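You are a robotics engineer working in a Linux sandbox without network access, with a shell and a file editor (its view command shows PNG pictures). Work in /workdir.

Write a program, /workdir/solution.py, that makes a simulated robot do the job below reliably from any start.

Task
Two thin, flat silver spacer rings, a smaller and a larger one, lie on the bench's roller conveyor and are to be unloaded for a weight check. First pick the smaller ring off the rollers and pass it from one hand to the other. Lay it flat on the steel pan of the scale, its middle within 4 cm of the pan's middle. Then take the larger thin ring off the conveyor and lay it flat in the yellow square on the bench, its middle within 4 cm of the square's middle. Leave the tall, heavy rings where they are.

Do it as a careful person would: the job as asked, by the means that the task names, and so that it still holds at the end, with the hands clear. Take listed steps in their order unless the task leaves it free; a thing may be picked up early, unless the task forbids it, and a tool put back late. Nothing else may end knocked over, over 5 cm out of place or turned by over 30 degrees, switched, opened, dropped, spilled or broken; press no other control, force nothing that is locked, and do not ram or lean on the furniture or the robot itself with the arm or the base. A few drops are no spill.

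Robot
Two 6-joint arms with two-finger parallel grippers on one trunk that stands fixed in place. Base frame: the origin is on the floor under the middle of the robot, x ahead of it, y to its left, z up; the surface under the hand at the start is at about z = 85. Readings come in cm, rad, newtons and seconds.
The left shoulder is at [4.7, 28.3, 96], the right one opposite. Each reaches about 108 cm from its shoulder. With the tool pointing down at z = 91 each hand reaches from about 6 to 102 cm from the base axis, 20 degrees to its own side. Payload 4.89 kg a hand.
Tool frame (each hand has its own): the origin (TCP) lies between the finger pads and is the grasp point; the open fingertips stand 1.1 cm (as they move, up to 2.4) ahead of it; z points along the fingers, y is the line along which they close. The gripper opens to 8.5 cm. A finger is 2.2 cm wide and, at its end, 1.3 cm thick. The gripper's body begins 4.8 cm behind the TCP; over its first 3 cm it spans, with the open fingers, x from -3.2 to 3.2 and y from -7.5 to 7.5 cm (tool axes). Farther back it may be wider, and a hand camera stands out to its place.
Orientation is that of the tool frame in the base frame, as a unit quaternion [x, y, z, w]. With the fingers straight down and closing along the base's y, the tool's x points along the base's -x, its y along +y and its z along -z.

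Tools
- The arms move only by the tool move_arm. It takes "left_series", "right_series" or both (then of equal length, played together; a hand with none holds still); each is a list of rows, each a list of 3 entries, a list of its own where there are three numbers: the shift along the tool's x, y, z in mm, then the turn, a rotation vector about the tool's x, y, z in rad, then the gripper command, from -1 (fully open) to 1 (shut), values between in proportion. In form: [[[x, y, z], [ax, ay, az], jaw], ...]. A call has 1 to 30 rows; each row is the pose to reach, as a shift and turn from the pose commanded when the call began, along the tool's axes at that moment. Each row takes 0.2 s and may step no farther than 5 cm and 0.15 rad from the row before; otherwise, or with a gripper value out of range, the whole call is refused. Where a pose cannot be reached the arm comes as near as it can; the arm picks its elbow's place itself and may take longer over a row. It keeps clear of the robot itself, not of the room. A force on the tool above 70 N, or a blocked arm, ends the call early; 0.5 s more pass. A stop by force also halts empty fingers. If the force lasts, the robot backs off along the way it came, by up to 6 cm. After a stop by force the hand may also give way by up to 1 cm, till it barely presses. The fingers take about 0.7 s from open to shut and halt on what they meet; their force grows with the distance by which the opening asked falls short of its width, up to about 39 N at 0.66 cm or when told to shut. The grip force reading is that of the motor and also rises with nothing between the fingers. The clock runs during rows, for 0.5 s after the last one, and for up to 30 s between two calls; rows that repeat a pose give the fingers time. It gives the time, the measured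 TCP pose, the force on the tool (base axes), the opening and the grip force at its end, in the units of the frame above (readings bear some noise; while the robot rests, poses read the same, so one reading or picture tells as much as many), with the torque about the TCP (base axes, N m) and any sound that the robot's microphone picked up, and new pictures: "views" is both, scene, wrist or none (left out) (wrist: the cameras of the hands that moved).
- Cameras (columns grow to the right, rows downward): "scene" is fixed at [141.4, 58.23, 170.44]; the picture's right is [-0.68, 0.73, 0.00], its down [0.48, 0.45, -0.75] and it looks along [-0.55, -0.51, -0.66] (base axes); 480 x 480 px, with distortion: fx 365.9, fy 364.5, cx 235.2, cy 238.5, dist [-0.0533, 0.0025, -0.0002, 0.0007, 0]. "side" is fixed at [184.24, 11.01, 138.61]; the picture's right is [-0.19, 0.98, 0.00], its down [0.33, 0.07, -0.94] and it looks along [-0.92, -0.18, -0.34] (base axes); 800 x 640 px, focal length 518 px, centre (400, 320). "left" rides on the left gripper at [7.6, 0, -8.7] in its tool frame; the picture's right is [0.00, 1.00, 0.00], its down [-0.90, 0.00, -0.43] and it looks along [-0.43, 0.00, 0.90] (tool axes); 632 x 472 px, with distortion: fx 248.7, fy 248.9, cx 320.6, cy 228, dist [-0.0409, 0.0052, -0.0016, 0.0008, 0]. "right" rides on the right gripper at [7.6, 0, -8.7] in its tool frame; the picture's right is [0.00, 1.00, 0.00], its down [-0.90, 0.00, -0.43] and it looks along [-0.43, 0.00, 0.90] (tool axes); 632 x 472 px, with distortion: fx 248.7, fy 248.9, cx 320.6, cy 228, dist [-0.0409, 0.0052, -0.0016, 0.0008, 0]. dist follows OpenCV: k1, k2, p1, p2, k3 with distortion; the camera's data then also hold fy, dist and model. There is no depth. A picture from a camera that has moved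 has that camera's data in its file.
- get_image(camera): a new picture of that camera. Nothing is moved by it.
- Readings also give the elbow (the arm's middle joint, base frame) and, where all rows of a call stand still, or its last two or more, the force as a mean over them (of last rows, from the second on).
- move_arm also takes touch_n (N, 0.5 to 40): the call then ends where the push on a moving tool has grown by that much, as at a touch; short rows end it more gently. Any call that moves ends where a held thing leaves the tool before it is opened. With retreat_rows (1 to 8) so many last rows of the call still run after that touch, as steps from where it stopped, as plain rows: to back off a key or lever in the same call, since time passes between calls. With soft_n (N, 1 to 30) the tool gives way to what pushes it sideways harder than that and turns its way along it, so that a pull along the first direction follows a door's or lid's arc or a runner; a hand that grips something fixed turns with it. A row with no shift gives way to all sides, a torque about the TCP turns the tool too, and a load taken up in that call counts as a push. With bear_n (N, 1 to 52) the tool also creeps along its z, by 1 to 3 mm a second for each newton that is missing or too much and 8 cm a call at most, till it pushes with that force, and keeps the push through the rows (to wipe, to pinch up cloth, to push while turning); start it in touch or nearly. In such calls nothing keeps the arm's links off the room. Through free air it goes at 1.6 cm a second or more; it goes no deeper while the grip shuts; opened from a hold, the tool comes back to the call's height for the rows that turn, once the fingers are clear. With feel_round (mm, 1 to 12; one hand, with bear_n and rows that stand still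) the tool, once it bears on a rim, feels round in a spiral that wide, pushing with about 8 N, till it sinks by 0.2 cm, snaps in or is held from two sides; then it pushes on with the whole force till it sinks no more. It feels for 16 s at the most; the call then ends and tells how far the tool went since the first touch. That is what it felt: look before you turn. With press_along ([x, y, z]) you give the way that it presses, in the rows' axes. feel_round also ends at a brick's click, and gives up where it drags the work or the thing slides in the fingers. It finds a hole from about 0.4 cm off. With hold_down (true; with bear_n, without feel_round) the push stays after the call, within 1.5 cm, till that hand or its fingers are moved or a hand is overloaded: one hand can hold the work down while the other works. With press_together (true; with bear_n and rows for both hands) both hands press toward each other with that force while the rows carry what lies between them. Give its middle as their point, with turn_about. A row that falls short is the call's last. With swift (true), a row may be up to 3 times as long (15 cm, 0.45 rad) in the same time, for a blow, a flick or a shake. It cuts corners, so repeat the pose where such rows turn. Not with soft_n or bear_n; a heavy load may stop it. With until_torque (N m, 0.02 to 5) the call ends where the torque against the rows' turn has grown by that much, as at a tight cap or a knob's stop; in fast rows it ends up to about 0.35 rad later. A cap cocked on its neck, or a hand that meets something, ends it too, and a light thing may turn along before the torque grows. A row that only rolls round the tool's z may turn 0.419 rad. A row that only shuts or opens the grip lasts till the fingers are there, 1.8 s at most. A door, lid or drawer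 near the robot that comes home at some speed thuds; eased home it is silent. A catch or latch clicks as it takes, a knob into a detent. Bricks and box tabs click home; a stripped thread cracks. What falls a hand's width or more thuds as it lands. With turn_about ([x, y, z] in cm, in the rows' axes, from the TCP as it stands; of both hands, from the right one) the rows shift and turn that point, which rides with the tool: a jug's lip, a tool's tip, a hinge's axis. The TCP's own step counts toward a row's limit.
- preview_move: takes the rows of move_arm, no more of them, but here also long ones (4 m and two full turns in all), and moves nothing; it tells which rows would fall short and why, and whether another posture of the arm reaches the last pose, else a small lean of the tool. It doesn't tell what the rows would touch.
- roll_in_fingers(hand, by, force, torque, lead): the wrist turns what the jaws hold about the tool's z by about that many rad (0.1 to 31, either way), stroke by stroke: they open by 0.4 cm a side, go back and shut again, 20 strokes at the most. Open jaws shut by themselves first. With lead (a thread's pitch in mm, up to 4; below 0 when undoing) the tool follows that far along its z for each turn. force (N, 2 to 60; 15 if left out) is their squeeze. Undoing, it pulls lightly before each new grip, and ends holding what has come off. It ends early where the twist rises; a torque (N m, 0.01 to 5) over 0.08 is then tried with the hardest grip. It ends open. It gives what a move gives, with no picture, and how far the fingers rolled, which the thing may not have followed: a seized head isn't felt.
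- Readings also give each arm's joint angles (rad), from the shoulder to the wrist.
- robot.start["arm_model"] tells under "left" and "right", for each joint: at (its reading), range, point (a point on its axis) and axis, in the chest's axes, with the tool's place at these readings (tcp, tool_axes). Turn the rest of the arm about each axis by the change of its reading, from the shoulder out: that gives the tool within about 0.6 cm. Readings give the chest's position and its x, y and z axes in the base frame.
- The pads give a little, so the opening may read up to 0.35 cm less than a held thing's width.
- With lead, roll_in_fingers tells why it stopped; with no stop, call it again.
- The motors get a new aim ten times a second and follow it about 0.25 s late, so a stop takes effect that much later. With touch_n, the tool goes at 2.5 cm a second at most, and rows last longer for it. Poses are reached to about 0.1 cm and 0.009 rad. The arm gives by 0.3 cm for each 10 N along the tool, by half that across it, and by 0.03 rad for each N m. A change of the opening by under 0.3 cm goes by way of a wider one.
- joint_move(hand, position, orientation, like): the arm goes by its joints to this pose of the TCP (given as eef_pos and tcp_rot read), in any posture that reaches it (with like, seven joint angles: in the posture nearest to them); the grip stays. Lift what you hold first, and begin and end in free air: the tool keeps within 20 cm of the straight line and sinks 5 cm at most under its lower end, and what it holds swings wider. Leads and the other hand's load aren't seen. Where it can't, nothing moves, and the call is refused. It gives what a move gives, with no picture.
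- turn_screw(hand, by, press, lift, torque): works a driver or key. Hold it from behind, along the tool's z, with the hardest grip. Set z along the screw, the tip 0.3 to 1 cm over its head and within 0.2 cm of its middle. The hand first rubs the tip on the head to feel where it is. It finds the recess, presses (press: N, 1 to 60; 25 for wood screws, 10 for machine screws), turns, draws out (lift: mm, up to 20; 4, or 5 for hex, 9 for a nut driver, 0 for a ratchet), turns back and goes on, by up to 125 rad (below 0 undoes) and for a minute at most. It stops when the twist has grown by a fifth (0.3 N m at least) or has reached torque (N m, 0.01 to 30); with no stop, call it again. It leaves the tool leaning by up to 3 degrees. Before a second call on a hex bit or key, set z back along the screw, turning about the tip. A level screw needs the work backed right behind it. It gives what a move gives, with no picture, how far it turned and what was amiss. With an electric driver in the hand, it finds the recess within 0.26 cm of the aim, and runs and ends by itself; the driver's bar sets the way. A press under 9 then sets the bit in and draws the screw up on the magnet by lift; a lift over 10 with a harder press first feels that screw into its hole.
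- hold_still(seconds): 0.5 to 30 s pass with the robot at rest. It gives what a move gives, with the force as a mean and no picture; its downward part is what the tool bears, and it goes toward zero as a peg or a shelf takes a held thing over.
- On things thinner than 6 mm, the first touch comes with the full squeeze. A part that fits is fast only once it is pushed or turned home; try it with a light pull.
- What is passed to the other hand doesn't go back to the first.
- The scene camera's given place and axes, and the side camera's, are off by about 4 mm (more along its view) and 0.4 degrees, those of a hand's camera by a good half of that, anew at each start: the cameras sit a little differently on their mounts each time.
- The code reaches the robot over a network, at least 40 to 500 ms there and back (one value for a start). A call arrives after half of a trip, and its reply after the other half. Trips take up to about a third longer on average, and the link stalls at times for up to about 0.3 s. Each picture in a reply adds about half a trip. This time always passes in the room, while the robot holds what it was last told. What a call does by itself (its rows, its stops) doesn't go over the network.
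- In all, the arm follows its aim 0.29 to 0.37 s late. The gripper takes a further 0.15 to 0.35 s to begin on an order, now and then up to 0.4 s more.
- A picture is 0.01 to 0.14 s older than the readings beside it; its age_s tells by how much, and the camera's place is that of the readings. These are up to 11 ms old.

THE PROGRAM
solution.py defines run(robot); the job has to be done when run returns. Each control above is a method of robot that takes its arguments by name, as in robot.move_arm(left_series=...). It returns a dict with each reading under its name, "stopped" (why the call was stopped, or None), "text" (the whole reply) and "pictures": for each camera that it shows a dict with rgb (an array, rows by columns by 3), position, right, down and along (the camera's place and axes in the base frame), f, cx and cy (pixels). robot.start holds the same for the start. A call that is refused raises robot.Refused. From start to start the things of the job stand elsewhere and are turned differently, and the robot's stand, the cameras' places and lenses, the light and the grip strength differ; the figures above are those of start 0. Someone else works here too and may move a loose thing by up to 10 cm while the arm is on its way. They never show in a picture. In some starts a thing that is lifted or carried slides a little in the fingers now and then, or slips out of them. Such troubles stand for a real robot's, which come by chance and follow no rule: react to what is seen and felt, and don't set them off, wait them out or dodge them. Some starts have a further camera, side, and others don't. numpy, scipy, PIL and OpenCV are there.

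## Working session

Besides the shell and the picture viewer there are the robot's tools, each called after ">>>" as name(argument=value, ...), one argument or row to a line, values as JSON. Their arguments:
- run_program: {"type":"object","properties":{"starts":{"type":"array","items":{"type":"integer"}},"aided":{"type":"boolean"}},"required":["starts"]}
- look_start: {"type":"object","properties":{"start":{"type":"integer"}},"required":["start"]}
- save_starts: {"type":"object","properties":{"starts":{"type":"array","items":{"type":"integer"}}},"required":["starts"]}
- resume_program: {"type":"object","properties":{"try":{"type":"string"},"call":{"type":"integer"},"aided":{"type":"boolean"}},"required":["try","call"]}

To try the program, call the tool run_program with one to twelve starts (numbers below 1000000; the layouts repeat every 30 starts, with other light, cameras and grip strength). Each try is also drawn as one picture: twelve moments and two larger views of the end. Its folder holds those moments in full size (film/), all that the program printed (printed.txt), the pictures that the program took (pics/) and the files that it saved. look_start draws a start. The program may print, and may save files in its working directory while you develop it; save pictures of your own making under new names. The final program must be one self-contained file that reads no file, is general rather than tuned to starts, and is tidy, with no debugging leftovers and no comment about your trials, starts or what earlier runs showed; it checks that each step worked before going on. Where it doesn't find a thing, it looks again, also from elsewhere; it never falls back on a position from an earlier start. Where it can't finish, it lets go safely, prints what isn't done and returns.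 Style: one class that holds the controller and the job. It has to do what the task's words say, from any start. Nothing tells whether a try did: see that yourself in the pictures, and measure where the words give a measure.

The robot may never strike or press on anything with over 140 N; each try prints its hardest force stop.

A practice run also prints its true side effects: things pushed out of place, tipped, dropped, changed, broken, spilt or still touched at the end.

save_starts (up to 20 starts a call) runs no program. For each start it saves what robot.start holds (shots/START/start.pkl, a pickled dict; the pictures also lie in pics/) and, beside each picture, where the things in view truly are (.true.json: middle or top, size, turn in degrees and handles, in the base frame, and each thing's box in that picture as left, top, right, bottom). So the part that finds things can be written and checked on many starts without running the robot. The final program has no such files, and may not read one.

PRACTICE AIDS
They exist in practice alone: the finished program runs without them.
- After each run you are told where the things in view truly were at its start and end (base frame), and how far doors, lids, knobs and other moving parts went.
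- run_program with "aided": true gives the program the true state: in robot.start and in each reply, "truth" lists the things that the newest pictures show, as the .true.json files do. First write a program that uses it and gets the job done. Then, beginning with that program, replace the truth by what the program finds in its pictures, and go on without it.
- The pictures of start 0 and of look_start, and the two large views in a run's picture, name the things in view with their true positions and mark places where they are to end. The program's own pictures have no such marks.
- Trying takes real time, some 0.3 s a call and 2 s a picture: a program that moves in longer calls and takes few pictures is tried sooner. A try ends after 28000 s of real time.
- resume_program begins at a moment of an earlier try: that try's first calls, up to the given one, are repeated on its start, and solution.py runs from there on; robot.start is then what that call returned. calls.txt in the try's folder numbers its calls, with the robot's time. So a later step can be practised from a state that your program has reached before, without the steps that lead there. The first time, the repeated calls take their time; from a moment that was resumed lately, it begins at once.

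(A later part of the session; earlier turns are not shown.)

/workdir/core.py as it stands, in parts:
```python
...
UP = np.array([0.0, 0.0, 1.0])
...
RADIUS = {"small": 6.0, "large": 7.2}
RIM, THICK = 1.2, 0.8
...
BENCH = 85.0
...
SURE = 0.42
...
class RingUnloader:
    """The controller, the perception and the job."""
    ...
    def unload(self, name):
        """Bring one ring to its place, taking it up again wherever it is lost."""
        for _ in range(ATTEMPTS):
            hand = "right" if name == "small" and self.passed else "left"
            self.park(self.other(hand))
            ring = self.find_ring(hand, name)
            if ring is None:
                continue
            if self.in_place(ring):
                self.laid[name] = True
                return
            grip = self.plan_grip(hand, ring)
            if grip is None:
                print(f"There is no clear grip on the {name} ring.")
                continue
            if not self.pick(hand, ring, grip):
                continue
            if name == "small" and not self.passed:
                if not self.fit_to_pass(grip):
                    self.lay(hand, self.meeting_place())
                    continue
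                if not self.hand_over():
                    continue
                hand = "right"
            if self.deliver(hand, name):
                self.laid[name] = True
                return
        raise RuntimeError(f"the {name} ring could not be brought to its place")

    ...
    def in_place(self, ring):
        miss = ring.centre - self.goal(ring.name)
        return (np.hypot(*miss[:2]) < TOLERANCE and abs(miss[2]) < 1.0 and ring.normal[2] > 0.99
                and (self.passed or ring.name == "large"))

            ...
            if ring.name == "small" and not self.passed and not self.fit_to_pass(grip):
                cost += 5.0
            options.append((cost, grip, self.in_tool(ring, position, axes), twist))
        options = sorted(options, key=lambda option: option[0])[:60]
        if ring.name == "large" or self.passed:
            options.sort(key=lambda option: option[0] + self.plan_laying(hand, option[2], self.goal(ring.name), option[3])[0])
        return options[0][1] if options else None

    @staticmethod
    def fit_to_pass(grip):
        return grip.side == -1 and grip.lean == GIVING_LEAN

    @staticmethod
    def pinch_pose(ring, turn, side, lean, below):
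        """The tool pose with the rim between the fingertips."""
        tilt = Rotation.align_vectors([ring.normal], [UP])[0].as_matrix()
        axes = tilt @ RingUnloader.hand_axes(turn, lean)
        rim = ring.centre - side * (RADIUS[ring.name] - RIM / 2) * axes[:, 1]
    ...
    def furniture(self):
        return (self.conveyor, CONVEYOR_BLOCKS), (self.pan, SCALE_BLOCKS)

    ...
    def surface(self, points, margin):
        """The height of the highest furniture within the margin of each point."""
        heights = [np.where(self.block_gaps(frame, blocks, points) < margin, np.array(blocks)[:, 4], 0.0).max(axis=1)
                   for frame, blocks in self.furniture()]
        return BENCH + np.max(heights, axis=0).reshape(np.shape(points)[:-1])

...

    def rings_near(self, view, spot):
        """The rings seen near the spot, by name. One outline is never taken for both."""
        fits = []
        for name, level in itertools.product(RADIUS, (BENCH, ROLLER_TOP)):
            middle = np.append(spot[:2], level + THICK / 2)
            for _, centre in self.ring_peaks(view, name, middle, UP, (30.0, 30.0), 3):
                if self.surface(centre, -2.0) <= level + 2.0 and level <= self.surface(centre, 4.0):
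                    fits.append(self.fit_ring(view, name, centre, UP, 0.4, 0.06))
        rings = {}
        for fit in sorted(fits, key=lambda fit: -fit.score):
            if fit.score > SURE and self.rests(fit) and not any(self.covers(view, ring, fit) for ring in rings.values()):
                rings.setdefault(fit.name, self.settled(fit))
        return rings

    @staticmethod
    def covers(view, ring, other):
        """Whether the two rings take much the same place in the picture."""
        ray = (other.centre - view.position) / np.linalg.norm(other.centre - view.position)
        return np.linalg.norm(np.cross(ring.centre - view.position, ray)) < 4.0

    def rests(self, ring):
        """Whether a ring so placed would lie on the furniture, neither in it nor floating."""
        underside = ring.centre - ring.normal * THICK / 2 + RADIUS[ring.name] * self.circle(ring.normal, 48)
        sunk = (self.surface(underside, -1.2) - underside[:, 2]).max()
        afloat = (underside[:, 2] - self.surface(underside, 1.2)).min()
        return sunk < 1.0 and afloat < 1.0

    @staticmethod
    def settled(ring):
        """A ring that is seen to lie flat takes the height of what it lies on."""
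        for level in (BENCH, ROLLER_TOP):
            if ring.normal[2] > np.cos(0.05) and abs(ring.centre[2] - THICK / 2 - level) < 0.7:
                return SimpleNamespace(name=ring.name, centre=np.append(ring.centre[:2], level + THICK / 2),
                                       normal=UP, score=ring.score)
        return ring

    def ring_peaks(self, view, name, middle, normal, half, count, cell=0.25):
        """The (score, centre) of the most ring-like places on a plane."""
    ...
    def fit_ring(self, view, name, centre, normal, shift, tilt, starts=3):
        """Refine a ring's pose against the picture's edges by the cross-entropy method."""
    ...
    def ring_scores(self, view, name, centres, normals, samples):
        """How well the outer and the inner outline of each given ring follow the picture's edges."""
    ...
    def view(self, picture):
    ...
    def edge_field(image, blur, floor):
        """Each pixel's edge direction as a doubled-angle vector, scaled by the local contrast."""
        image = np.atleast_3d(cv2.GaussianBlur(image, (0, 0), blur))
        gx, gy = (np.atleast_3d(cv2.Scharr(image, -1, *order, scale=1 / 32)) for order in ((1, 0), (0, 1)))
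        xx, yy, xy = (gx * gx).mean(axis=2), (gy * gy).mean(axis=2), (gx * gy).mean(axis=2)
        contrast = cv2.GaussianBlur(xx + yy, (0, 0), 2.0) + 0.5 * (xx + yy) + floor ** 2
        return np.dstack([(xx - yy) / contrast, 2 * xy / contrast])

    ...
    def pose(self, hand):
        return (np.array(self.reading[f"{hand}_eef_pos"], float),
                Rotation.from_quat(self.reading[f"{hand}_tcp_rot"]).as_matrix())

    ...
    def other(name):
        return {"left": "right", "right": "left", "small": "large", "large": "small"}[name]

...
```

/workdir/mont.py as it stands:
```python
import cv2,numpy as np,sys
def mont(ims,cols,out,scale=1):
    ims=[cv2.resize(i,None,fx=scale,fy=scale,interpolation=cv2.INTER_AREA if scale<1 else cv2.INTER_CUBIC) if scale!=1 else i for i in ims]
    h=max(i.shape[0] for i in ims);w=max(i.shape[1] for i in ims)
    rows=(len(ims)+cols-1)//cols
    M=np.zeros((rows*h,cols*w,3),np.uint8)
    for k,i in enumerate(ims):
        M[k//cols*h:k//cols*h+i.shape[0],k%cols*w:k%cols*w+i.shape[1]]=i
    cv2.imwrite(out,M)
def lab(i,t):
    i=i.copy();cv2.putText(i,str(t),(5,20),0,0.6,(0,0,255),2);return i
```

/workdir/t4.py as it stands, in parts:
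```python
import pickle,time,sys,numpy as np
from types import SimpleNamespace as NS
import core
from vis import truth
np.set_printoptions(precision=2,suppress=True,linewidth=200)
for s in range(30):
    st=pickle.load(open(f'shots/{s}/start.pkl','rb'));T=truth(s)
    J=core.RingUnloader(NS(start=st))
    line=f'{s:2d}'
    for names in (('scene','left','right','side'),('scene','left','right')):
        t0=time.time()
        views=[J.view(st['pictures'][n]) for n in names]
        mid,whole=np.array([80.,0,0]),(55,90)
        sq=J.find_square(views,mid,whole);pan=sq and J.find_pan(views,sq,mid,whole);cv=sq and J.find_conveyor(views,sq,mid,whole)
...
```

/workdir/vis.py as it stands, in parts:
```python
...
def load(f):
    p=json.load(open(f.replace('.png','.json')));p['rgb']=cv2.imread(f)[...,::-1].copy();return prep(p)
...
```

>>> run_program(
  starts=[4],
  aided=true,
)

```text
start 4: the program ran to its end; ended at 356 s after 241 calls; force stops 1, the hardest at 79 N; side effects: spacer was dropped, not set down; picture: runs/013_start4/film.png
truly, at the start (base frame, cm): small spacer ring middle [83.6, 28.4, 91.4], turned 85.0 degrees; scale pan top [84.5, -48.5, 91.0], turned -90.0 degrees; large spacer ring middle [85.0, 48.0, 91.4], turned -48.0 degrees; yellow square top [79.0, -9.0, 85.0], turned -90.0 degrees; track start button middle [66.0, 13.7, 91.7], slid to -0.0 (shut 0.0, open 0.4); track stop button middle [71.5, 13.7, 91.7], slid to -0.0 (shut 0.0, open 0.4); track direction switch middle [78.5, 13.7, 92.3], turned to 0.0 degrees (shut 0.0, open 70.0); thirty-third bench conveyor roller middle [84.0, 29.1, 89.4], turned to -0.0 degrees (shut 0.0, open 360.0); thirty-fourth bench conveyor roller middle [84.0, 24.5, 89.4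], turned to 0.0 degrees (shut 0.0, open 360.0); thirty-second bench conveyor roller middle [84.0, 33.7, 89.4], turned to -0.0 degrees (shut 0.0, open 360.0); thirty-first bench conveyor roller middle [84.0, 38.2, 89.4], turned to -0.0 degrees (shut 0.0, open 360.0); track power switch middle [87.5, 13.7, 92.3], turned to 70.0 degrees (shut 0.0, open 70.0); thirtieth bench conveyor roller middle [84.0, 42.8, 89.4], turned to -0.0 degrees (shut 0.0, open 360.0); twenty-ninth bench conveyor roller middle [84.0, 47.4, 89.4], turned to -0.0 degrees (shut 0.0, open 360.0); twenty-eighth bench conveyor roller middle [84.0, 52.0, 89.4], turned to 0.0 degrees (shut 0.0, open 360.0); track emergency switch middle [97.0, 14.5, 93.9], slid to 0.0 (shut 0.0, open 0.8)
truly, at the end (base frame, cm): small spacer ring middle [59.2, 36.7, 85.4], turned -67.0 degrees; scale pan top [84.5, -48.5, 91.0], turned -90.0 degrees; large spacer ring middle [85.0, 48.0, 91.4], turned -48.0 degrees; yellow square top [79.0, -9.0, 85.0], turned -90.0 degrees; track start button middle [66.0, 13.7, 91.7], slid to -0.0 (shut 0.0, open 0.4); track stop button middle [71.5, 13.7, 91.7], slid to -0.0 (shut 0.0, open 0.4); tare button middle [65.7, -56.0, 89.2], slid to -0.0 (shut 0.0, open 0.2); track direction switch middle [78.5, 13.7, 92.3], turned to 0.0 degrees (shut 0.0, open 70.0); thirty-second bench conveyor roller middle [84.0, 33.7, 89.4], turned to -0.0 degrees (shut 0.0, open 360.0); thirty-third bench conveyor roller middle [84.0, 29.1, 89.4], turned to -0.0 degrees (shut 0.0, open 360.0); thirty-first bench conveyor roller middle [84.0, 38.2, 89.4], turned to -0.0 degrees (shut 0.0, open 360.0); thirty-fourth bench conveyor roller middle [84.0, 24.5, 89.4], turned to -0.0 degrees (shut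 0.0, open 360.0); thirtieth bench conveyor roller middle [84.0, 42.8, 89.4], turned to -0.0 degrees (shut 0.0, open 360.0); twenty-ninth bench conveyor roller middle [84.0, 47.4, 89.4], turned to -0.0 degrees (shut 0.0, open 360.0); twenty-eighth bench conveyor roller middle [84.0, 52.0, 89.4], turned to 0.0 degrees (shut 0.0, open 360.0); track power switch middle [87.5, 13.7, 92.3], turned to 70.0 degrees (shut 0.0, open 70.0)
truly, parts that move: track start button slides from 0 (shut) to 4 (open) mm: -0 at the start, -0 to -0 on the way, -0 at the end; track stop button slides from 0 (shut) to 4 (open) mm: -0 at the start, -0 to -0 on the way, -0 at the end; track direction switch turns from 0 (shut) to 70 (open) degrees: 0 at the start, 0 to 0 on the way, 0 at the end; thirty-third bench conveyor roller turns from 0 (shut) to 360 (open) degrees: -0 at the start, -0 to -0 on the way, -0 at the end; thirty-fourth bench conveyor roller turns from 0 (shut) to 360 (open) degrees: 0 at the start, 0 to 0 on the way, -0 at the end; thirty-second bench conveyor roller turns from 0 (shut) to 360 (open) degrees: -0 at the start, -0 to -0 on the way, -0 at the end; thirty-first bench conveyor roller turns from 0 (shut) to 360 (open) degrees: -0 at the start, -0 to -0 on the way, -0 at the end; track power switch turns from 0 (shut) to 70 (open) degrees: 70 at the start, 70 to 70 on the way, 70 at the end
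The small ring has slipped out of the left hand.
The small ring has slipped out of the left hand.
The small ring has slipped out of the left hand.
The small ring has slipped out of the left hand.
The small ring has slipped out of the left hand.
The small ring has slipped out of the left hand.
The small ring has slipped out of the left hand.
The small ring has slipped out of the left hand.
The small ring has slipped out of the left hand.
The small ring has slipped out of the left hand.
The small ring has slipped out of the left hand.
The small ring has slipped out of the left hand.
```

```bash
cd /workdir && grep -E "LANDED|GRIP|PICKED" runs/013_start4/log.txt | cut -c1-200
```

```text
[20.7] GRIP left (10, -1, 0, -0.05, np.float64(4.0), array([0.85, 0.11]))
[36.0] PICKED True
[51.0] LANDED 9.4 [-7.05 20.98 -6.19] small [58.78 33.65 85.91] tilt [-2.77  3.92] s 0.99 ERR [-0.32 -0.05  0.31] truetilt 2
[51.0] GRIP left (20, -1, 0, -0.05, np.float64(4.5), array([0.5 , 0.11]))
[64.4] PICKED True
[79.0] LANDED 8.7 [-12.47  17.97  -6.42] small [53.41 30.54 85.68] tilt [3.95 0.25] s 0.92 ERR [-0.29 -0.06  0.28] truetilt 0
[79.0] GRIP left (10, -1, 0, -0.05, np.float64(8.2), array([0.49, 0.02]))
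[91.0] PICKED True
[106.3] LANDED 8.1 [-7.71 22.98 -6.7 ] small [58.08 35.64 85.4 ] tilt [0. 0.] s 0.93 ERR [-0.22 -0.06  0.  ] truetilt 0
[106.3] GRIP left (20, -1, 0, -0.05, np.float64(4.8), array([0.51, 0.1 ]))
[118.0] PICKED True
[132.5] LANDED 5.8 [-7.1  23.97 -6.3 ] small [58.68 36.64 85.8 ] tilt [2.9  2.79] s 0.98 ERR [-0.32 -0.06  0.4 ] truetilt 0
[132.5] GRIP left (20, -1, 0, -0.05, np.float64(3.8), array([0.53, 0.07]))
[144.2] PICKED True
[162.4] LANDED 5.8 [-4.98 22.12 -2.69] small [60.83 34.83 89.41] tilt [-38.28  -0.09] s 0.85 ERR [-0.37 -0.07  0.31] truetilt 40
[162.4] GRIP left (20, -1, 0, 0.4, np.float64(3.7), array([0.33, 0.11]))
[177.0] PICKED True
[192.8] LANDED 9.4 [-11.03  20.71  -6.7 ] small [54.81 33.31 85.4 ] tilt [0. 0.] s 0.89 ERR [-0.29  0.01  0.  ] truetilt 0
[192.8] GRIP left (10, -1, 0, -0.05, np.float64(7.7), array([ 0.48, -0.04]))
[204.4] PICKED True
[219.2] LANDED 8.6 [-7.14 22.16 -6.22] small [58.67 34.83 85.88] tilt [-3.99  0.29] s 0.98 ERR [-0.33 -0.07  0.28] truetilt 2
[219.2] GRIP left (20, -1, 0, -0.05, np.float64(4.7), array([0.49, 0.11]))
[231.2] PICKED True
[247.7] LANDED 8.1 [ 3.14 22.29  0.41] small [68.94 35.14 92.51] tilt [9.35 0.67] s 0.80 ERR [-0.26 -0.06  0.21] truetilt 9
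[247.7] GRIP left (10, -1, 0, -0.05, np.float64(8.4), array([ 0.74, -0.01]))
[262.0] PICKED True
[275.3] LANDED 5.6 [-7.12 23.03 -6.35] small [58.67 35.7  85.75] tilt [2.59 2.88] s 0.99 ERR [-0.33 -0.    0.35] truetilt 0
[275.3] GRIP left (20, -1, 0, -0.05, np.float64(3.9), array([0.53, 0.09]))
[287.2] PICKED True
[302.2] LANDED 6.1 [-7.01 14.48 -6.18] small [58.94 27.16 85.92] tilt [-2.6   3.06] s 0.99 ERR [-0.36 -0.04  0.32] truetilt 2
[302.2] GRIP left (10, -1, 0, -0.05, np.float64(3.8), array([0.52, 0.07]))
[314.2] PICKED True
[328.9] LANDED 6.1 [-7.02 25.7  -6.7 ] small [58.73 38.38 85.4 ] tilt [0. 0.] s 1.00 ERR [-0.37 -0.02  0.  ] truetilt 0
[328.9] GRIP left (20, -1, 0, -0.05, np.float64(4.1), array([0.52, 0.05]))
[341.0] PICKED True
[355.8] LANDED 10.3 [-6.89 23.96 -6.7 ] small [58.89 36.63 85.4 ] tilt [0. 0.] s 0.96 ERR [-0.31 -0.07  0.  ] truetilt 0
```

```bash
cd /workdir && grep -n -B8 -A8 -E "70 N|above|force on the tool (was|rose|exceed)" runs/013_start4/log.txt | cut -c1-220 | head -60; grep -n "stopped" runs/013_start4/log.txt | grep -v "left the tool" | cut -c1-250
```

```text
(no output)
```

```bash
cd /workdir && grep -v -E "^[0-9]+ [0-9.]+ s (move_arm|get_image|hold_still)$" runs/013_start4/calls.txt | head; grep -n -B6 -A6 "LOST" runs/013_start4/log.txt | sed -n 55,100p | cut -c1-200
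```

```text
105-[132.5]   pic left ('small', array([59. , 36.7, 85.4]), 0) ('large', array([85. , 48. , 91.4]), 0)
--
116-[144.2]   pic left ('small', array([58.8, 36.7, 88.5]), 0) ('large', array([85. , 48. , 91.4]), 0)
117-[144.2] HOLD left 0.67 [ 0.28 -5.24  2.04] [ 0.    0.01 -1.  ] small [58.49 36.64 88.47] tilt [-0.23  0.18] s 0.00 ERR [-0.31 -0.06 -0.03] truetilt 0
118-[144.2] PICKED True
119-[146.2]   move left [57.94 41.9  98.71] err [ 0.08  0.06 -0.06] 0.002 F [-0.4, 0.5, -1.2] gap 1.2 el 1.873 
120-[148.3]   move left [74.19 38.28 98.87] err [-0.03  0.    0.1 ] 0.005 F [0.9, -0.5, -0.2] gap 1.2 el 1.377 
121-[149.2]   move left [74.25 38.08 97.31] err [ 0.03 -0.2   0.04] 0.005 F [0.3, 0.3, -1.2] gap 1.2 el 1.401 
122:[152.4] LOST left [50.99 32.43 95.25]
123-[152.4]   pic scene ('small', array([61.2, 34.9, 89.1]), 40) ('large', array([85. , 48. , 91.4]), 0)
124-[155.4]   move left [ 50.44  37.89 103.01] err [0.06 0.25 0.01] 0.000 F [0.7, -0.1, -0.3] gap 3.62 el 1.972 
125-[157.1]   move left [ 60.9   32.31 102.86] err [ 0.2  -0.02 -0.14] 0.005 F [0.0, -0.9, -0.5] gap 8.51 el 1.765 
126-[157.1]   pic left ('small', array([61.2, 34.9, 89.1]), 40) ('large', array([85. , 48. , 91.4]), 0)
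127-[162.4]   move left [ 60.66  31.89 103.  ] err [-0.08 -0.06  0.  ] 0.005 F [0.5, 0.1, -0.2] gap 8.51 el 1.778 
128-[162.4]   pic left ('small', array([61.2, 34.9, 89.1]), 40) ('large', array([85. , 48. , 91.4]), 0)
--
139-[177.0]   pic left ('small', array([59.8, 34.9, 91.6]), 39) ('large', array([85. , 48. , 91.4]), 0)
140-[177.0] HOLD left 0.65 [ 0.28 -5.24  1.81] [-0.03  0.02 -1.  ] small [59.61 34.79 91.42] tilt [-36.11   1.32] s 0.00 ERR [-0.19 -0.11 -0.18] truetilt 39
141-[177.0] PICKED True
142-[179.7]   move left [59.03 39.99 98.54] err [ 0.11  0.03 -0.07] 0.004 F [0.0, 0.1, -1.0] gap 1.44 el 1.871 
143-[181.8]   move left [74.23 36.9  98.68] err [ 0.05 -0.02  0.07] 0.001 F [-0.3, 0.3, -1.0] gap 1.44 el 1.405 
144-[182.7]   move left [74.11 36.9  97.03] err [-0.07 -0.02 -0.08] 0.001 F [-0.9, 0.0, -0.6] gap 1.44 el 1.435 
145:[185.8] LOST left [47.28 31.37 94.88]
146-[185.8]   pic scene ('small', array([55.1, 33.3, 85.4]), 0) ('large', array([85. , 48. , 91.4]), 0)
147-[188.9]   move left [ 46.65  36.36 103.27] err [ 0.07 -0.18  0.27] 0.002 F [-0.6, -0.3, 0.1] gap 3.67 el 2.068 
148-[190.6]   move left [ 53.43  27.9  102.96] err [-0.13  0.16 -0.04] 0.006 F [0.2, -0.7, 0.2] gap 8.55 el 1.918 
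149-[190.6]   pic left ('small', array([55.1, 33.3, 85.4]), 0) ('large', array([85. , 48. , 91.4]), 0)
150-[192.8]   move left [ 53.59  27.2  102.99] err [ 0.03 -0.16 -0.01] 0.002 F [-0.3, -0.1, -0.1] gap 8.55 el 1.92 
151-[192.8]   pic left ('small', array([55.1, 33.3, 85.4]), 0) ('large', array([85. , 48. , 91.4]), 0)
--
162-[204.4]   pic left ('small', array([54.7, 33.4, 88.4]), 0) ('large', array([85. , 48. , 91.4]), 0)
163-[204.4] HOLD left 0.71 [ 0.32 -5.28  2.08] [-0.  0. -1.] small [54.45 33.32 88.42] tilt [-0.14  0.46] s 0.00 ERR [-0.25 -0.08  0.02] truetilt 0
164-[204.4] PICKED True
165-[206.4]   move left [53.88 38.68 98.65] err [ 0.04  0.12 -0.15] 0.006 F [-0.8, -1.1, -0.7] gap 1.29 el 1.976 
166-[208.7]   move left [74.3  40.48 98.96] err [0.1  0.02 0.16] 0.006 F [-0.3, -0.5, -0.9] gap 1.29 el 1.382 
167-[209.6]   move left [74.19 40.46 97.42] err [-0.01 -0.    0.12] 0.006 F [-0.2, 0.6, -0.4] gap 1.29 el 1.412 
168:[212.1] LOST left [48.14 34.63 95.35]
169-[212.1]   pic scene ('small', array([59. , 34.9, 85.6]), 2) ('large', array([85. , 48. , 91.4]), 0)
170-[215.2]   move left [ 47.44  39.93 102.92] err [-0.09  0.06 -0.08] 0.003 F [0.5, 0.1, 0.8] gap 3.6 el 2.046 
171-[217.1]   move left [ 61.76  32.84 103.05] err [0.1  0.09 0.05] 0.009 F [-0.6, -0.3, -0.5] gap 8.5 el 1.738 
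172-[217.1]   pic left ('small', array([59. , 34.9, 85.6]), 2) ('large', array([85. , 48. , 91.4]), 0)
173-[219.2]   move left [ 61.79  32.23 103.02] err [ 0.08 -0.14  0.02] 0.005 F [0.0, 1.2, -0.2] gap 8.5 el 1.751 
174-[219.2]   pic left ('small', array([59. , 34.9, 85.6]), 2) ('large', array([85. , 48. , 91.4]), 0)
--
185-[231.2]   pic left ('small', array([58.7, 34.9, 88.5]), 2) ('large', array([85. , 48. , 91.4]), 0)
186-[231.2] HOLD left 0.71 [ 0.35 -5.25  2.02] [ 0.03  0.04 -1.  ] small [58.38 34.81 88.3 ] tilt [-2.    1.27] s 0.00 ERR [-0.32 -0.09 -0.2 ] truetilt 2
```

```bash
cd /workdir && grep -B1 -A1 "LOST" runs/013_start4/log.txt | cut -c1-120 | grep -v "^--" | paste - - - | cut -c1-330; python - <<'E'
import pickle,cv2,numpy as np
from mont import mont,lab
D=pickle.load(open('runs/013_start4/data.pkl','rb'))
ims=[lab(np.ascontiguousarray(D[k]['view']['rgb'][...,::-1]),D[k]['truth']) for k in (1,9,19,7)]
mont(ims,2,'v/a.png',0.8)
E
```

```text
[40.0]   move left [74.3  37.65 97.26] err [ 0.08 -0.   -0.01] 0.007 F [-0.8, 0.1, -0.1] gap 1.3 el 1.396 	[43.2] LOST left [47.16 31.9  95.3 ]	[43.2]   pic scene ('small', array([59.1, 33.7, 85.6]), 2) ('large', array([85. , 48. , 91.4]), 0)
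[69.5]   move left [74.29 35.01 97.44] err [-0.06  0.07  0.02] 0.007 F [1.1, 0.7, -0.7] gap 1.42 el 1.365 	[72.0] LOST left [48.2  29.39 95.21]	[72.0]   pic scene ('small', array([53.7, 30.6, 85.4]), 0) ('large', array([85. , 48. , 91.4]), 0)
[96.4]   move left [74.2  36.87 97.3 ] err [ 0.01  0.05 -0.02] 0.003 F [-0.3, 0.5, -1.0] gap 1.35 el 1.395 	[99.5] LOST left [49.03 31.17 95.08]	[99.5]   pic scene ('small', array([58.3, 35.7, 85.4]), 0) ('large', array([85. , 48. , 91.4]), 0)
[123.2]   move left [73.48 41.56 97.36] err [0.14 0.   0.  ] 0.003 F [-0.3, -0.1, 0.3] gap 1.23 el 1.424 	[125.5] LOST left [50.97 36.23 94.92]	[125.5]   pic scene ('small', array([59. , 36.7, 85.4]), 0) ('large', array([85. , 48. , 91.4]), 0)
[149.2]   move left [74.25 38.08 97.31] err [ 0.03 -0.2   0.04] 0.005 F [0.3, 0.3, -1.2] gap 1.2 el 1.401 	[152.4] LOST left [50.99 32.43 95.25]	[152.4]   pic scene ('small', array([61.2, 34.9, 89.1]), 40) ('large', array([85. , 48. , 91.4]), 0)
[182.7]   move left [74.11 36.9  97.03] err [-0.07 -0.02 -0.08] 0.001 F [-0.9, 0.0, -0.6] gap 1.44 el 1.435 	[185.8] LOST left [47.28 31.37 94.88]	[185.8]   pic scene ('small', array([55.1, 33.3, 85.4]), 0) ('large', array([85. , 48. , 91.4]), 0)
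[209.6]   move left [74.19 40.46 97.42] err [-0.01 -0.    0.12] 0.006 F [-0.2, 0.6, -0.4] gap 1.29 el 1.412 	[212.1] LOST left [48.14 34.63 95.35]	[212.1]   pic scene ('small', array([59. , 34.9, 85.6]), 2) ('large', array([85. , 48. , 91.4]), 0)
[236.2]   move left [74.44 34.69 97.46] err [0.03 0.01 0.07] 0.006 F [0.2, 0.7, -1.0] gap 1.43 el 1.347 	[238.5] LOST left [67.44 31.1  95.68]	[238.5]   pic scene ('small', array([70.5, 33.8, 95.5]), 11) ('large', array([85. , 48. , 91.4]), 0)
[266.1]   move left [74.22 40.52 97.78] err [0.03 0.   0.03] 0.002 F [-0.3, -0.7, 0.3] gap 1.33 el 1.395 	[268.4] LOST left [51.59 34.66 95.34]	[268.4]   pic scene ('small', array([59. , 35.7, 85.4]), 0) ('large', array([85. , 48. , 91.4]), 0)
[292.1]   move left [74.34 36.61 97.44] err [0.1  0.06 0.08] 0.007 F [-1.0, -0.2, -1.5] gap 1.44 el 1.388 	[295.3] LOST left [50.85 30.85 95.21]	[295.3]   pic scene ('small', array([59.3, 27.2, 85.6]), 2) ('large', array([85. , 48. , 91.4]), 0)
[319.6]   move left [73.34 43.47 97.27] err [ 0.01  0.05 -0.05] 0.003 F [-0.2, 0.4, -0.4] gap 1.2 el 1.405 	[322.0] LOST left [50.89 38.07 95.16]	[322.0]   pic scene ('small', array([59.1, 38.4, 85.4]), 0) ('large', array([85. , 48. , 91.4]), 0)
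[346.1]   move left [74.03 41.2  97.24] err [-0.12  0.07 -0.05] 0.006 F [-0.2, 0.8, -0.3] gap 1.43 el 1.408 	[348.6] LOST left [45.55 35.35 95.3 ]	[348.6]   pic scene ('small', array([59.2, 36.7, 85.4]), 0) ('large', array([85. , 48. , 91.4]), 0)
```

View /workdir/v/a.png

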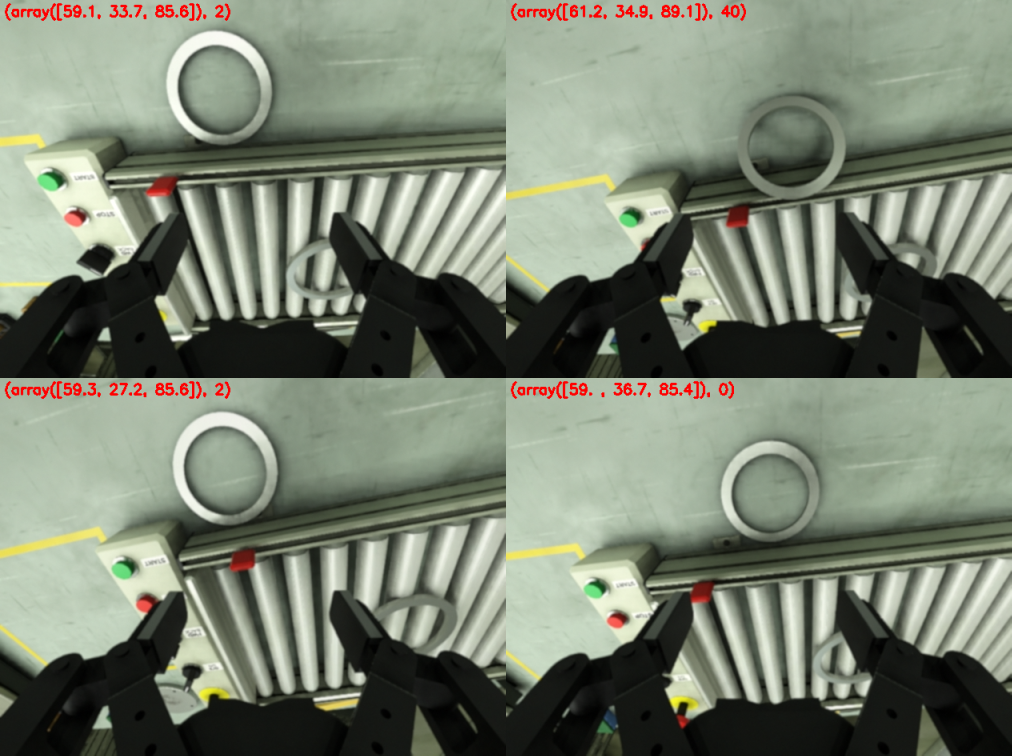

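```bash
cd /workdir && python - <<'E'
import cv2,numpy as np,glob
from mont import mont,lab
ims=[]
for s in (4,13):
    a=cv2.imread(glob.glob(f'shots/{s}/pics/*_left.png')[0]); b=cv2.imread(glob.glob(f'shots/{s}/pics/*_side.png')[0])
    ims+= [a, cv2.resize(b[250:486,484:800],None,fx=2,fy=2,interpolation=cv2.INTER_CUBIC)]
mont(ims,2,'v/a.png',0.8)
E
```

```text
(no output)
```

View /workdir/v/a.png

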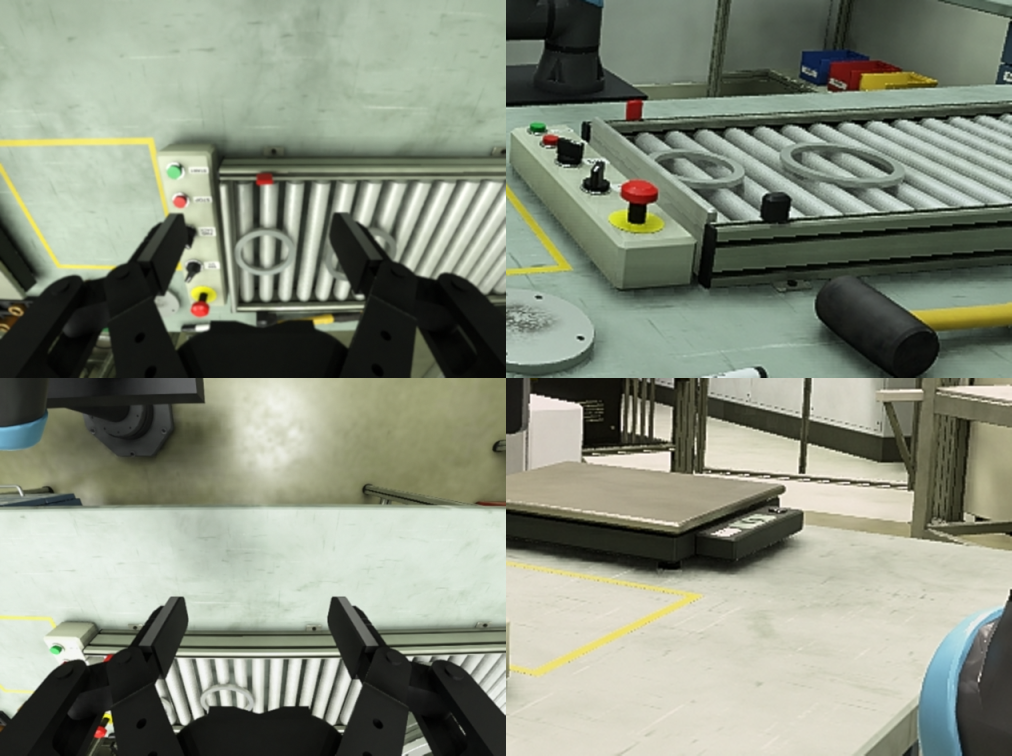

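```bash
cd /workdir && python - <<'E'
s=open('core.py').read()
a=s.index("    def rings_near(self, view, spot):")
b=s.index("    @staticmethod\n    def covers(")
s=s[:a]+'''    def rings_near(self, view, spot):
        """The rings seen near the spot, by name. One outline is never taken for both."""
        fits = [self.fit_ring(view, name, centre, normal, 0.4, 0.06, starts=2) for name in RADIUS
                for centre, normal in self.lying_poses(view, name, spot) + self.leaning_poses(view, name, spot)]
        rings = {}
        for fit in sorted(fits, key=lambda fit: -fit.score):
            if fit.score > SURE and self.rests(fit) and not any(self.covers(view, ring, fit) for ring in rings.values()):
                rings.setdefault(fit.name, self.settled(fit))
        return rings

    def lying_poses(self, view, name, spot):
        """The likeliest (centre, normal) of a ring that lies about flat."""
        return [(centre, UP) for level in (BENCH, ROLLER_TOP)
                for _, centre in self.ring_peaks(view, name, np.append(spot[:2], level + THICK / 2), UP, (30.0, 30.0), 3)
                if self.surface(centre, -2.0) <= level + 2.0 and level <= self.surface(centre, 4.0)]

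    def leaning_poses(self, view, name, spot):
        """The likeliest (centre, normal) of a ring that stands on the bench and leans on the furniture."""
        blurred = SimpleNamespace(**{**vars(view), "edges": cv2.GaussianBlur(view.edges, (0, 0), 2.0)})
        steps = np.arange(-20.0, 20.0, 0.4)
        feet = np.array([(spot[0] + x, spot[1] + y, BENCH) for x in steps for y in steps])
        feet = feet[self.surface(feet, 0.5) == BENCH]
        poses = []
        for away, tilt in itertools.product([*self.square.axes.T[:2], *-self.square.axes.T[:2]], np.radians(range(26, 80, 7))):
            normal, slope = np.cos(tilt) * UP + np.sin(tilt) * away, np.sin(tilt) * UP - np.cos(tilt) * away
            rest = min((ROLLER_TOP - BENCH) / slope[2], 2 * RADIUS[name]) * slope
            near = (self.surface(feet + rest, 2.5) > BENCH) & (self.surface(feet + rest, -1.5) == BENCH)
            centres = feet[near] + RADIUS[name] * slope + normal * THICK / 2
            if len(centres):
                scores = self.ring_scores(blurred, name, centres, np.tile(normal, (len(centres), 1)), 32)
                poses.append((scores.max(), centres[scores.argmax()], normal))
        return [pose[1:] for pose in sorted(poses, key=lambda pose: -pose[0])[:3]]

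'''+s[b:]
s=s.replace('''            if self.in_place(ring):
                self.laid[name] = True
                return
            grip = self.plan_grip''','''            grip = self.plan_grip''')
open('core.py','w').write(s)
open('t5.py','w').write('''
import pickle,time,sys,numpy as np
from types import SimpleNamespace as NS
import core
np.set_printoptions(precision=2,suppress=True,linewidth=200)
J=core.RingUnloader(NS(start=pickle.load(open('shots/4/start.pkl','rb'))))
for f in sys.argv[1:]:
  for k,d in enumerate(pickle.load(open(f,'rb'))):
    J.square,J.pan,J.conveyor=d['frames']
    v=NS(**d['view']);v.rgb=v.rgb.astype(np.float32);v.edges=J.edge_field(v.rgb,0.8,1.2)
    t0=time.time();R=J.rings_near(v,d['spot']);r=R.get(d['name']);o=R.get(J.other(d['name']))
    print(k,d['name'],*d['truth'],'->',r and f"err {r.centre-d['truth'][0]} tilt {np.degrees(np.arccos(r.normal[2])):.0f} s {r.score:.2f} (best {d['fit'].score:.2f})",'| other',o and f'{o.centre} t {np.degrees(np.arccos(o.normal[2])):.0f} {o.score:.2f}',f'{time.time()-t0:.1f}s')
''')
E
python t5.py runs/013_start4/data.pkl runs/012_start4/data.pkl
```

```text
0 small [59.1 33.7 85.6] 2 -> err [-0.2  -0.22 -0.2 ] tilt 0 s 0.98 (best 0.98) | other [62.97 49.06 91.94] t 74 0.65 4.8s
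1 small [59.1 33.7 85.6] 2 -> err [-0.32 -0.04  0.32] tilt 5 s 0.99 (best 0.99) | other [63.27 51.51 91.06] t 70 0.96 4.9s
2 small [53.7 30.6 85.4] 0 -> err [-0.27 -0.27  0.  ] tilt 0 s 0.90 (best 0.90) | other None 4.2s
3 small [53.7 30.6 85.4] 0 -> err [-0.29 -0.06  0.28] tilt 4 s 0.92 (best 0.92) | other None 5.3s
4 small [58.3 35.7 85.4] 0 -> err [-0.14 -0.18  0.  ] tilt 0 s 0.94 (best 0.94) | other [60.27 22.72 93.18] t 52 0.69 4.6s
5 small [58.3 35.7 85.4] 0 -> err [-0.22 -0.05  0.  ] tilt 0 s 0.93 (best 0.93) | other None 5.1s
6 small [59.  36.7 85.4] 0 -> err [-0.26 -0.29  0.38] tilt 3 s 0.99 (best 0.99) | other [84.85 47.84 91.4 ] t 0 0.52 4.6s
7 small [59.  36.7 85.4] 0 -> err [-0.32 -0.06  0.4 ] tilt 4 s 0.98 (best 0.98) | other [62.54 48.28 93.07] t 71 0.53 3.6s
8 small [61.2 34.9 89.1] 40 -> err [-0.31 -0.22  0.2 ] tilt 41 s 0.85 (best 0.85) | other [62.95 51.65 92.48] t 63 0.87 4.5s
9 small [61.2 34.9 89.1] 40 -> err [-0.37 -0.07  0.3 ] tilt 42 s 0.85 (best 0.85) | other [63.08 47.69 91.93] t 70 0.50 4.2s
10 small [55.1 33.3 85.4] 0 -> err [-0.29 -0.14  0.  ] tilt 0 s 0.79 (best 0.79) | other None 3.7s
11 small [55.1 33.3 85.4] 0 -> err [-0.29  0.01  0.  ] tilt 0 s 0.89 (best 0.89) | other None 3.7s
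12 small [59.  34.9 85.6] 2 -> err [-0.28 -0.25  0.38] tilt 4 s 0.96 (best 0.96) | other [84.72 47.84 91.4 ] t 0 0.51 4.4s
13 small [59.  34.9 85.6] 2 -> err [-0.33 -0.07  0.29] tilt 4 s 0.98 (best 0.98) | other [60.97 20.44 92.72] t 68 0.53 4.3s
14 small [69.2 35.2 92.3] 9 -> err [-0.22 -0.23  0.19] tilt 9 s 0.78 (best 0.78) | other [84.68 47.8  91.4 ] t 0 0.57 4.6s
15 small [69.2 35.2 92.3] 9 -> err [-0.26 -0.06  0.2 ] tilt 9 s 0.80 (best 0.80) | other [63.19 45.91 91.63] t 86 0.54 3.6s
16 small [59.  35.7 85.4] 0 -> err [-0.3  -0.24  0.  ] tilt 0 s 0.97 (best 0.97) | other [62.67 50.34 92.75] t 69 0.72 4.3s
17 small [59.  35.7 85.4] 0 -> err [-0.32 -0.01  0.34] tilt 4 s 0.99 (best 0.99) | other None 4.0s
18 small [59.3 27.2 85.6] 2 -> err [-0.33 -0.25 -0.2 ] tilt 0 s 0.98 (best 0.98) | other [63.2  38.57 91.79] t 71 0.93 4.2s
19 small [59.3 27.2 85.6] 2 -> err [-0.36 -0.04  0.32] tilt 4 s 0.99 (best 0.99) | other [62.87 22.06 91.26] t 71 0.57 3.8s
20 small [59.1 38.4 85.4] 0 -> err [-0.32 -0.17  0.  ] tilt 0 s 0.97 (best 0.97) | other [61.99 51.04 93.63] t 67 0.71 3.8s
21 small [59.1 38.4 85.4] 0 -> err [-0.37 -0.02  0.  ] tilt 0 s 1.00 (best 1.00) | other [59.8  21.66 94.71] t 66 0.56 3.9s
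22 small [59.2 36.7 85.4] 0 -> err [-0.23 -0.22  0.  ] tilt 0 s 0.89 (best 0.89) | other None 3.6s
23 small [59.2 36.7 85.4] 0 -> err [-0.3  -0.07  0.  ] tilt 0 s 0.96 (best 0.96) | other [62.61 48.59 90.87] t 57 0.46 3.6s
0 small [67.8 36.3 92.5] 12 -> err [-0.33 -0.22  0.32] tilt 12 s 0.80 (best 0.80) | other [84.64 47.71 91.4 ] t 0 0.64 3.9s
1 small [67.8 36.3 92.5] 12 -> err [-0.31 -0.04  0.25] tilt 12 s 0.80 (best 0.80) | other [84.73 47.94 91.4 ] t 0 0.51 3.4s
2 small [67.4 35.3 92.6] 0 -> err [ 0.63 -0.98 -0.5 ] tilt 11 s 0.43 (best 0.84) | other [84.63 47.71 91.4 ] t 0 0.63 3.7s
3 small [67.4 35.3 92.6] 0 -> err [-0.33 -0.07  0.29] tilt 1 s 0.84 (best 0.84) | other [63.1  51.59 91.56] t 76 0.82 3.9s
4 small [70.  37.  92.2] 8 -> err [-0.24 -0.26  0.31] tilt 8 s 0.78 (best 0.78) | other [84.68 47.75 91.4 ] t 0 0.61 3.5s
5 small [70.  37.  92.2] 8 -> err [-0.26 -0.08  0.26] tilt 8 s 0.76 (best 0.76) | other [63.47 34.73 91.59] t 82 0.59 3.5s
6 small [71.  37.5 92.1] 7 -> err [-0.22 -0.24  0.34] tilt 8 s 0.83 (best 0.83) | other [84.69 47.74 91.4 ] t 0 0.65 4.4s
7 small [71.  37.5 92.1] 7 -> err [-0.26 -0.07  0.3 ] tilt 8 s 0.80 (best 0.80) | other [63.6  45.91 92.45] t 97 0.71 4.2s
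8 small [67.8 35.1 92.5] 11 -> err [-0.32 -0.2   0.24] tilt 11 s 0.71 (best 0.71) | other [64.6  49.93 92.28] t 95 0.56 4.9s
9 small [67.8 35.1 92.5] 11 -> err [-0.37 -0.    0.3 ] tilt 12 s 0.73 (best 0.73) | other [63.14 20.21 91.93] t 86 0.44 4.4s
10 small [69.8 38.2 92.2] 8 -> err [-4.65 14.19 -1.71] tilt 85 s 0.90 (best 0.84) | other [84.65 47.73 91.4 ] t 0 0.62 4.1s
11 small [69.8 38.2 92.2] 8 -> err [-0.25 -0.04  0.38] tilt 10 s 0.84 (best 0.84) | other [84.53 47.92 91.4 ] t 0 0.54 4.6s
12 small [71.4 33.4 92.1] 7 -> err [-0.27 -0.15  0.22] tilt 7 s 0.70 (best 0.70) | other None 4.6s
13 small [71.4 33.4 92.1] 7 -> err [-0.28  0.02  0.27] tilt 7 s 0.80 (best 0.80) | other [84.83 48.23 91.4 ] t 0 0.63 4.9s
14 small [69.3 38.3 92.3] 9 -> err [-0.2  -0.21  0.2 ] tilt 9 s 0.71 (best 0.71) | other [84.71 47.75 91.4 ] t 0 0.59 4.8s
15 small [69.3 38.3 92.3] 9 -> err [-0.27 -0.02  0.23] tilt 9 s 0.84 (best 0.84) | other [63.62 25.6  91.24] t 79 0.44 5.3s
16 small [71.9 32.9 92.1] 7 -> err [-0.26 -0.24  0.31] tilt 8 s 0.82 (best 0.82) | other [64.64 38.16 92.19] t 91 0.72 4.9s
17 small [71.9 32.9 92.1] 7 -> err [-7.12  6.93 -2.12] tilt 93 s 0.85 (best 0.80) | other None 3.6s
18 small [72.1 33.8 92.1] 7 -> err [-7.01 17.2  -1.82] tilt 85 s 0.93 (best 0.76) | other None 3.3s
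19 small [72.1 33.8 92.1] 7 -> err [-6.87  8.72 -1.18] tilt 87 s 0.90 (best 0.83) | other [64.93 36.92 91.81] t 86 0.78 3.4s
```

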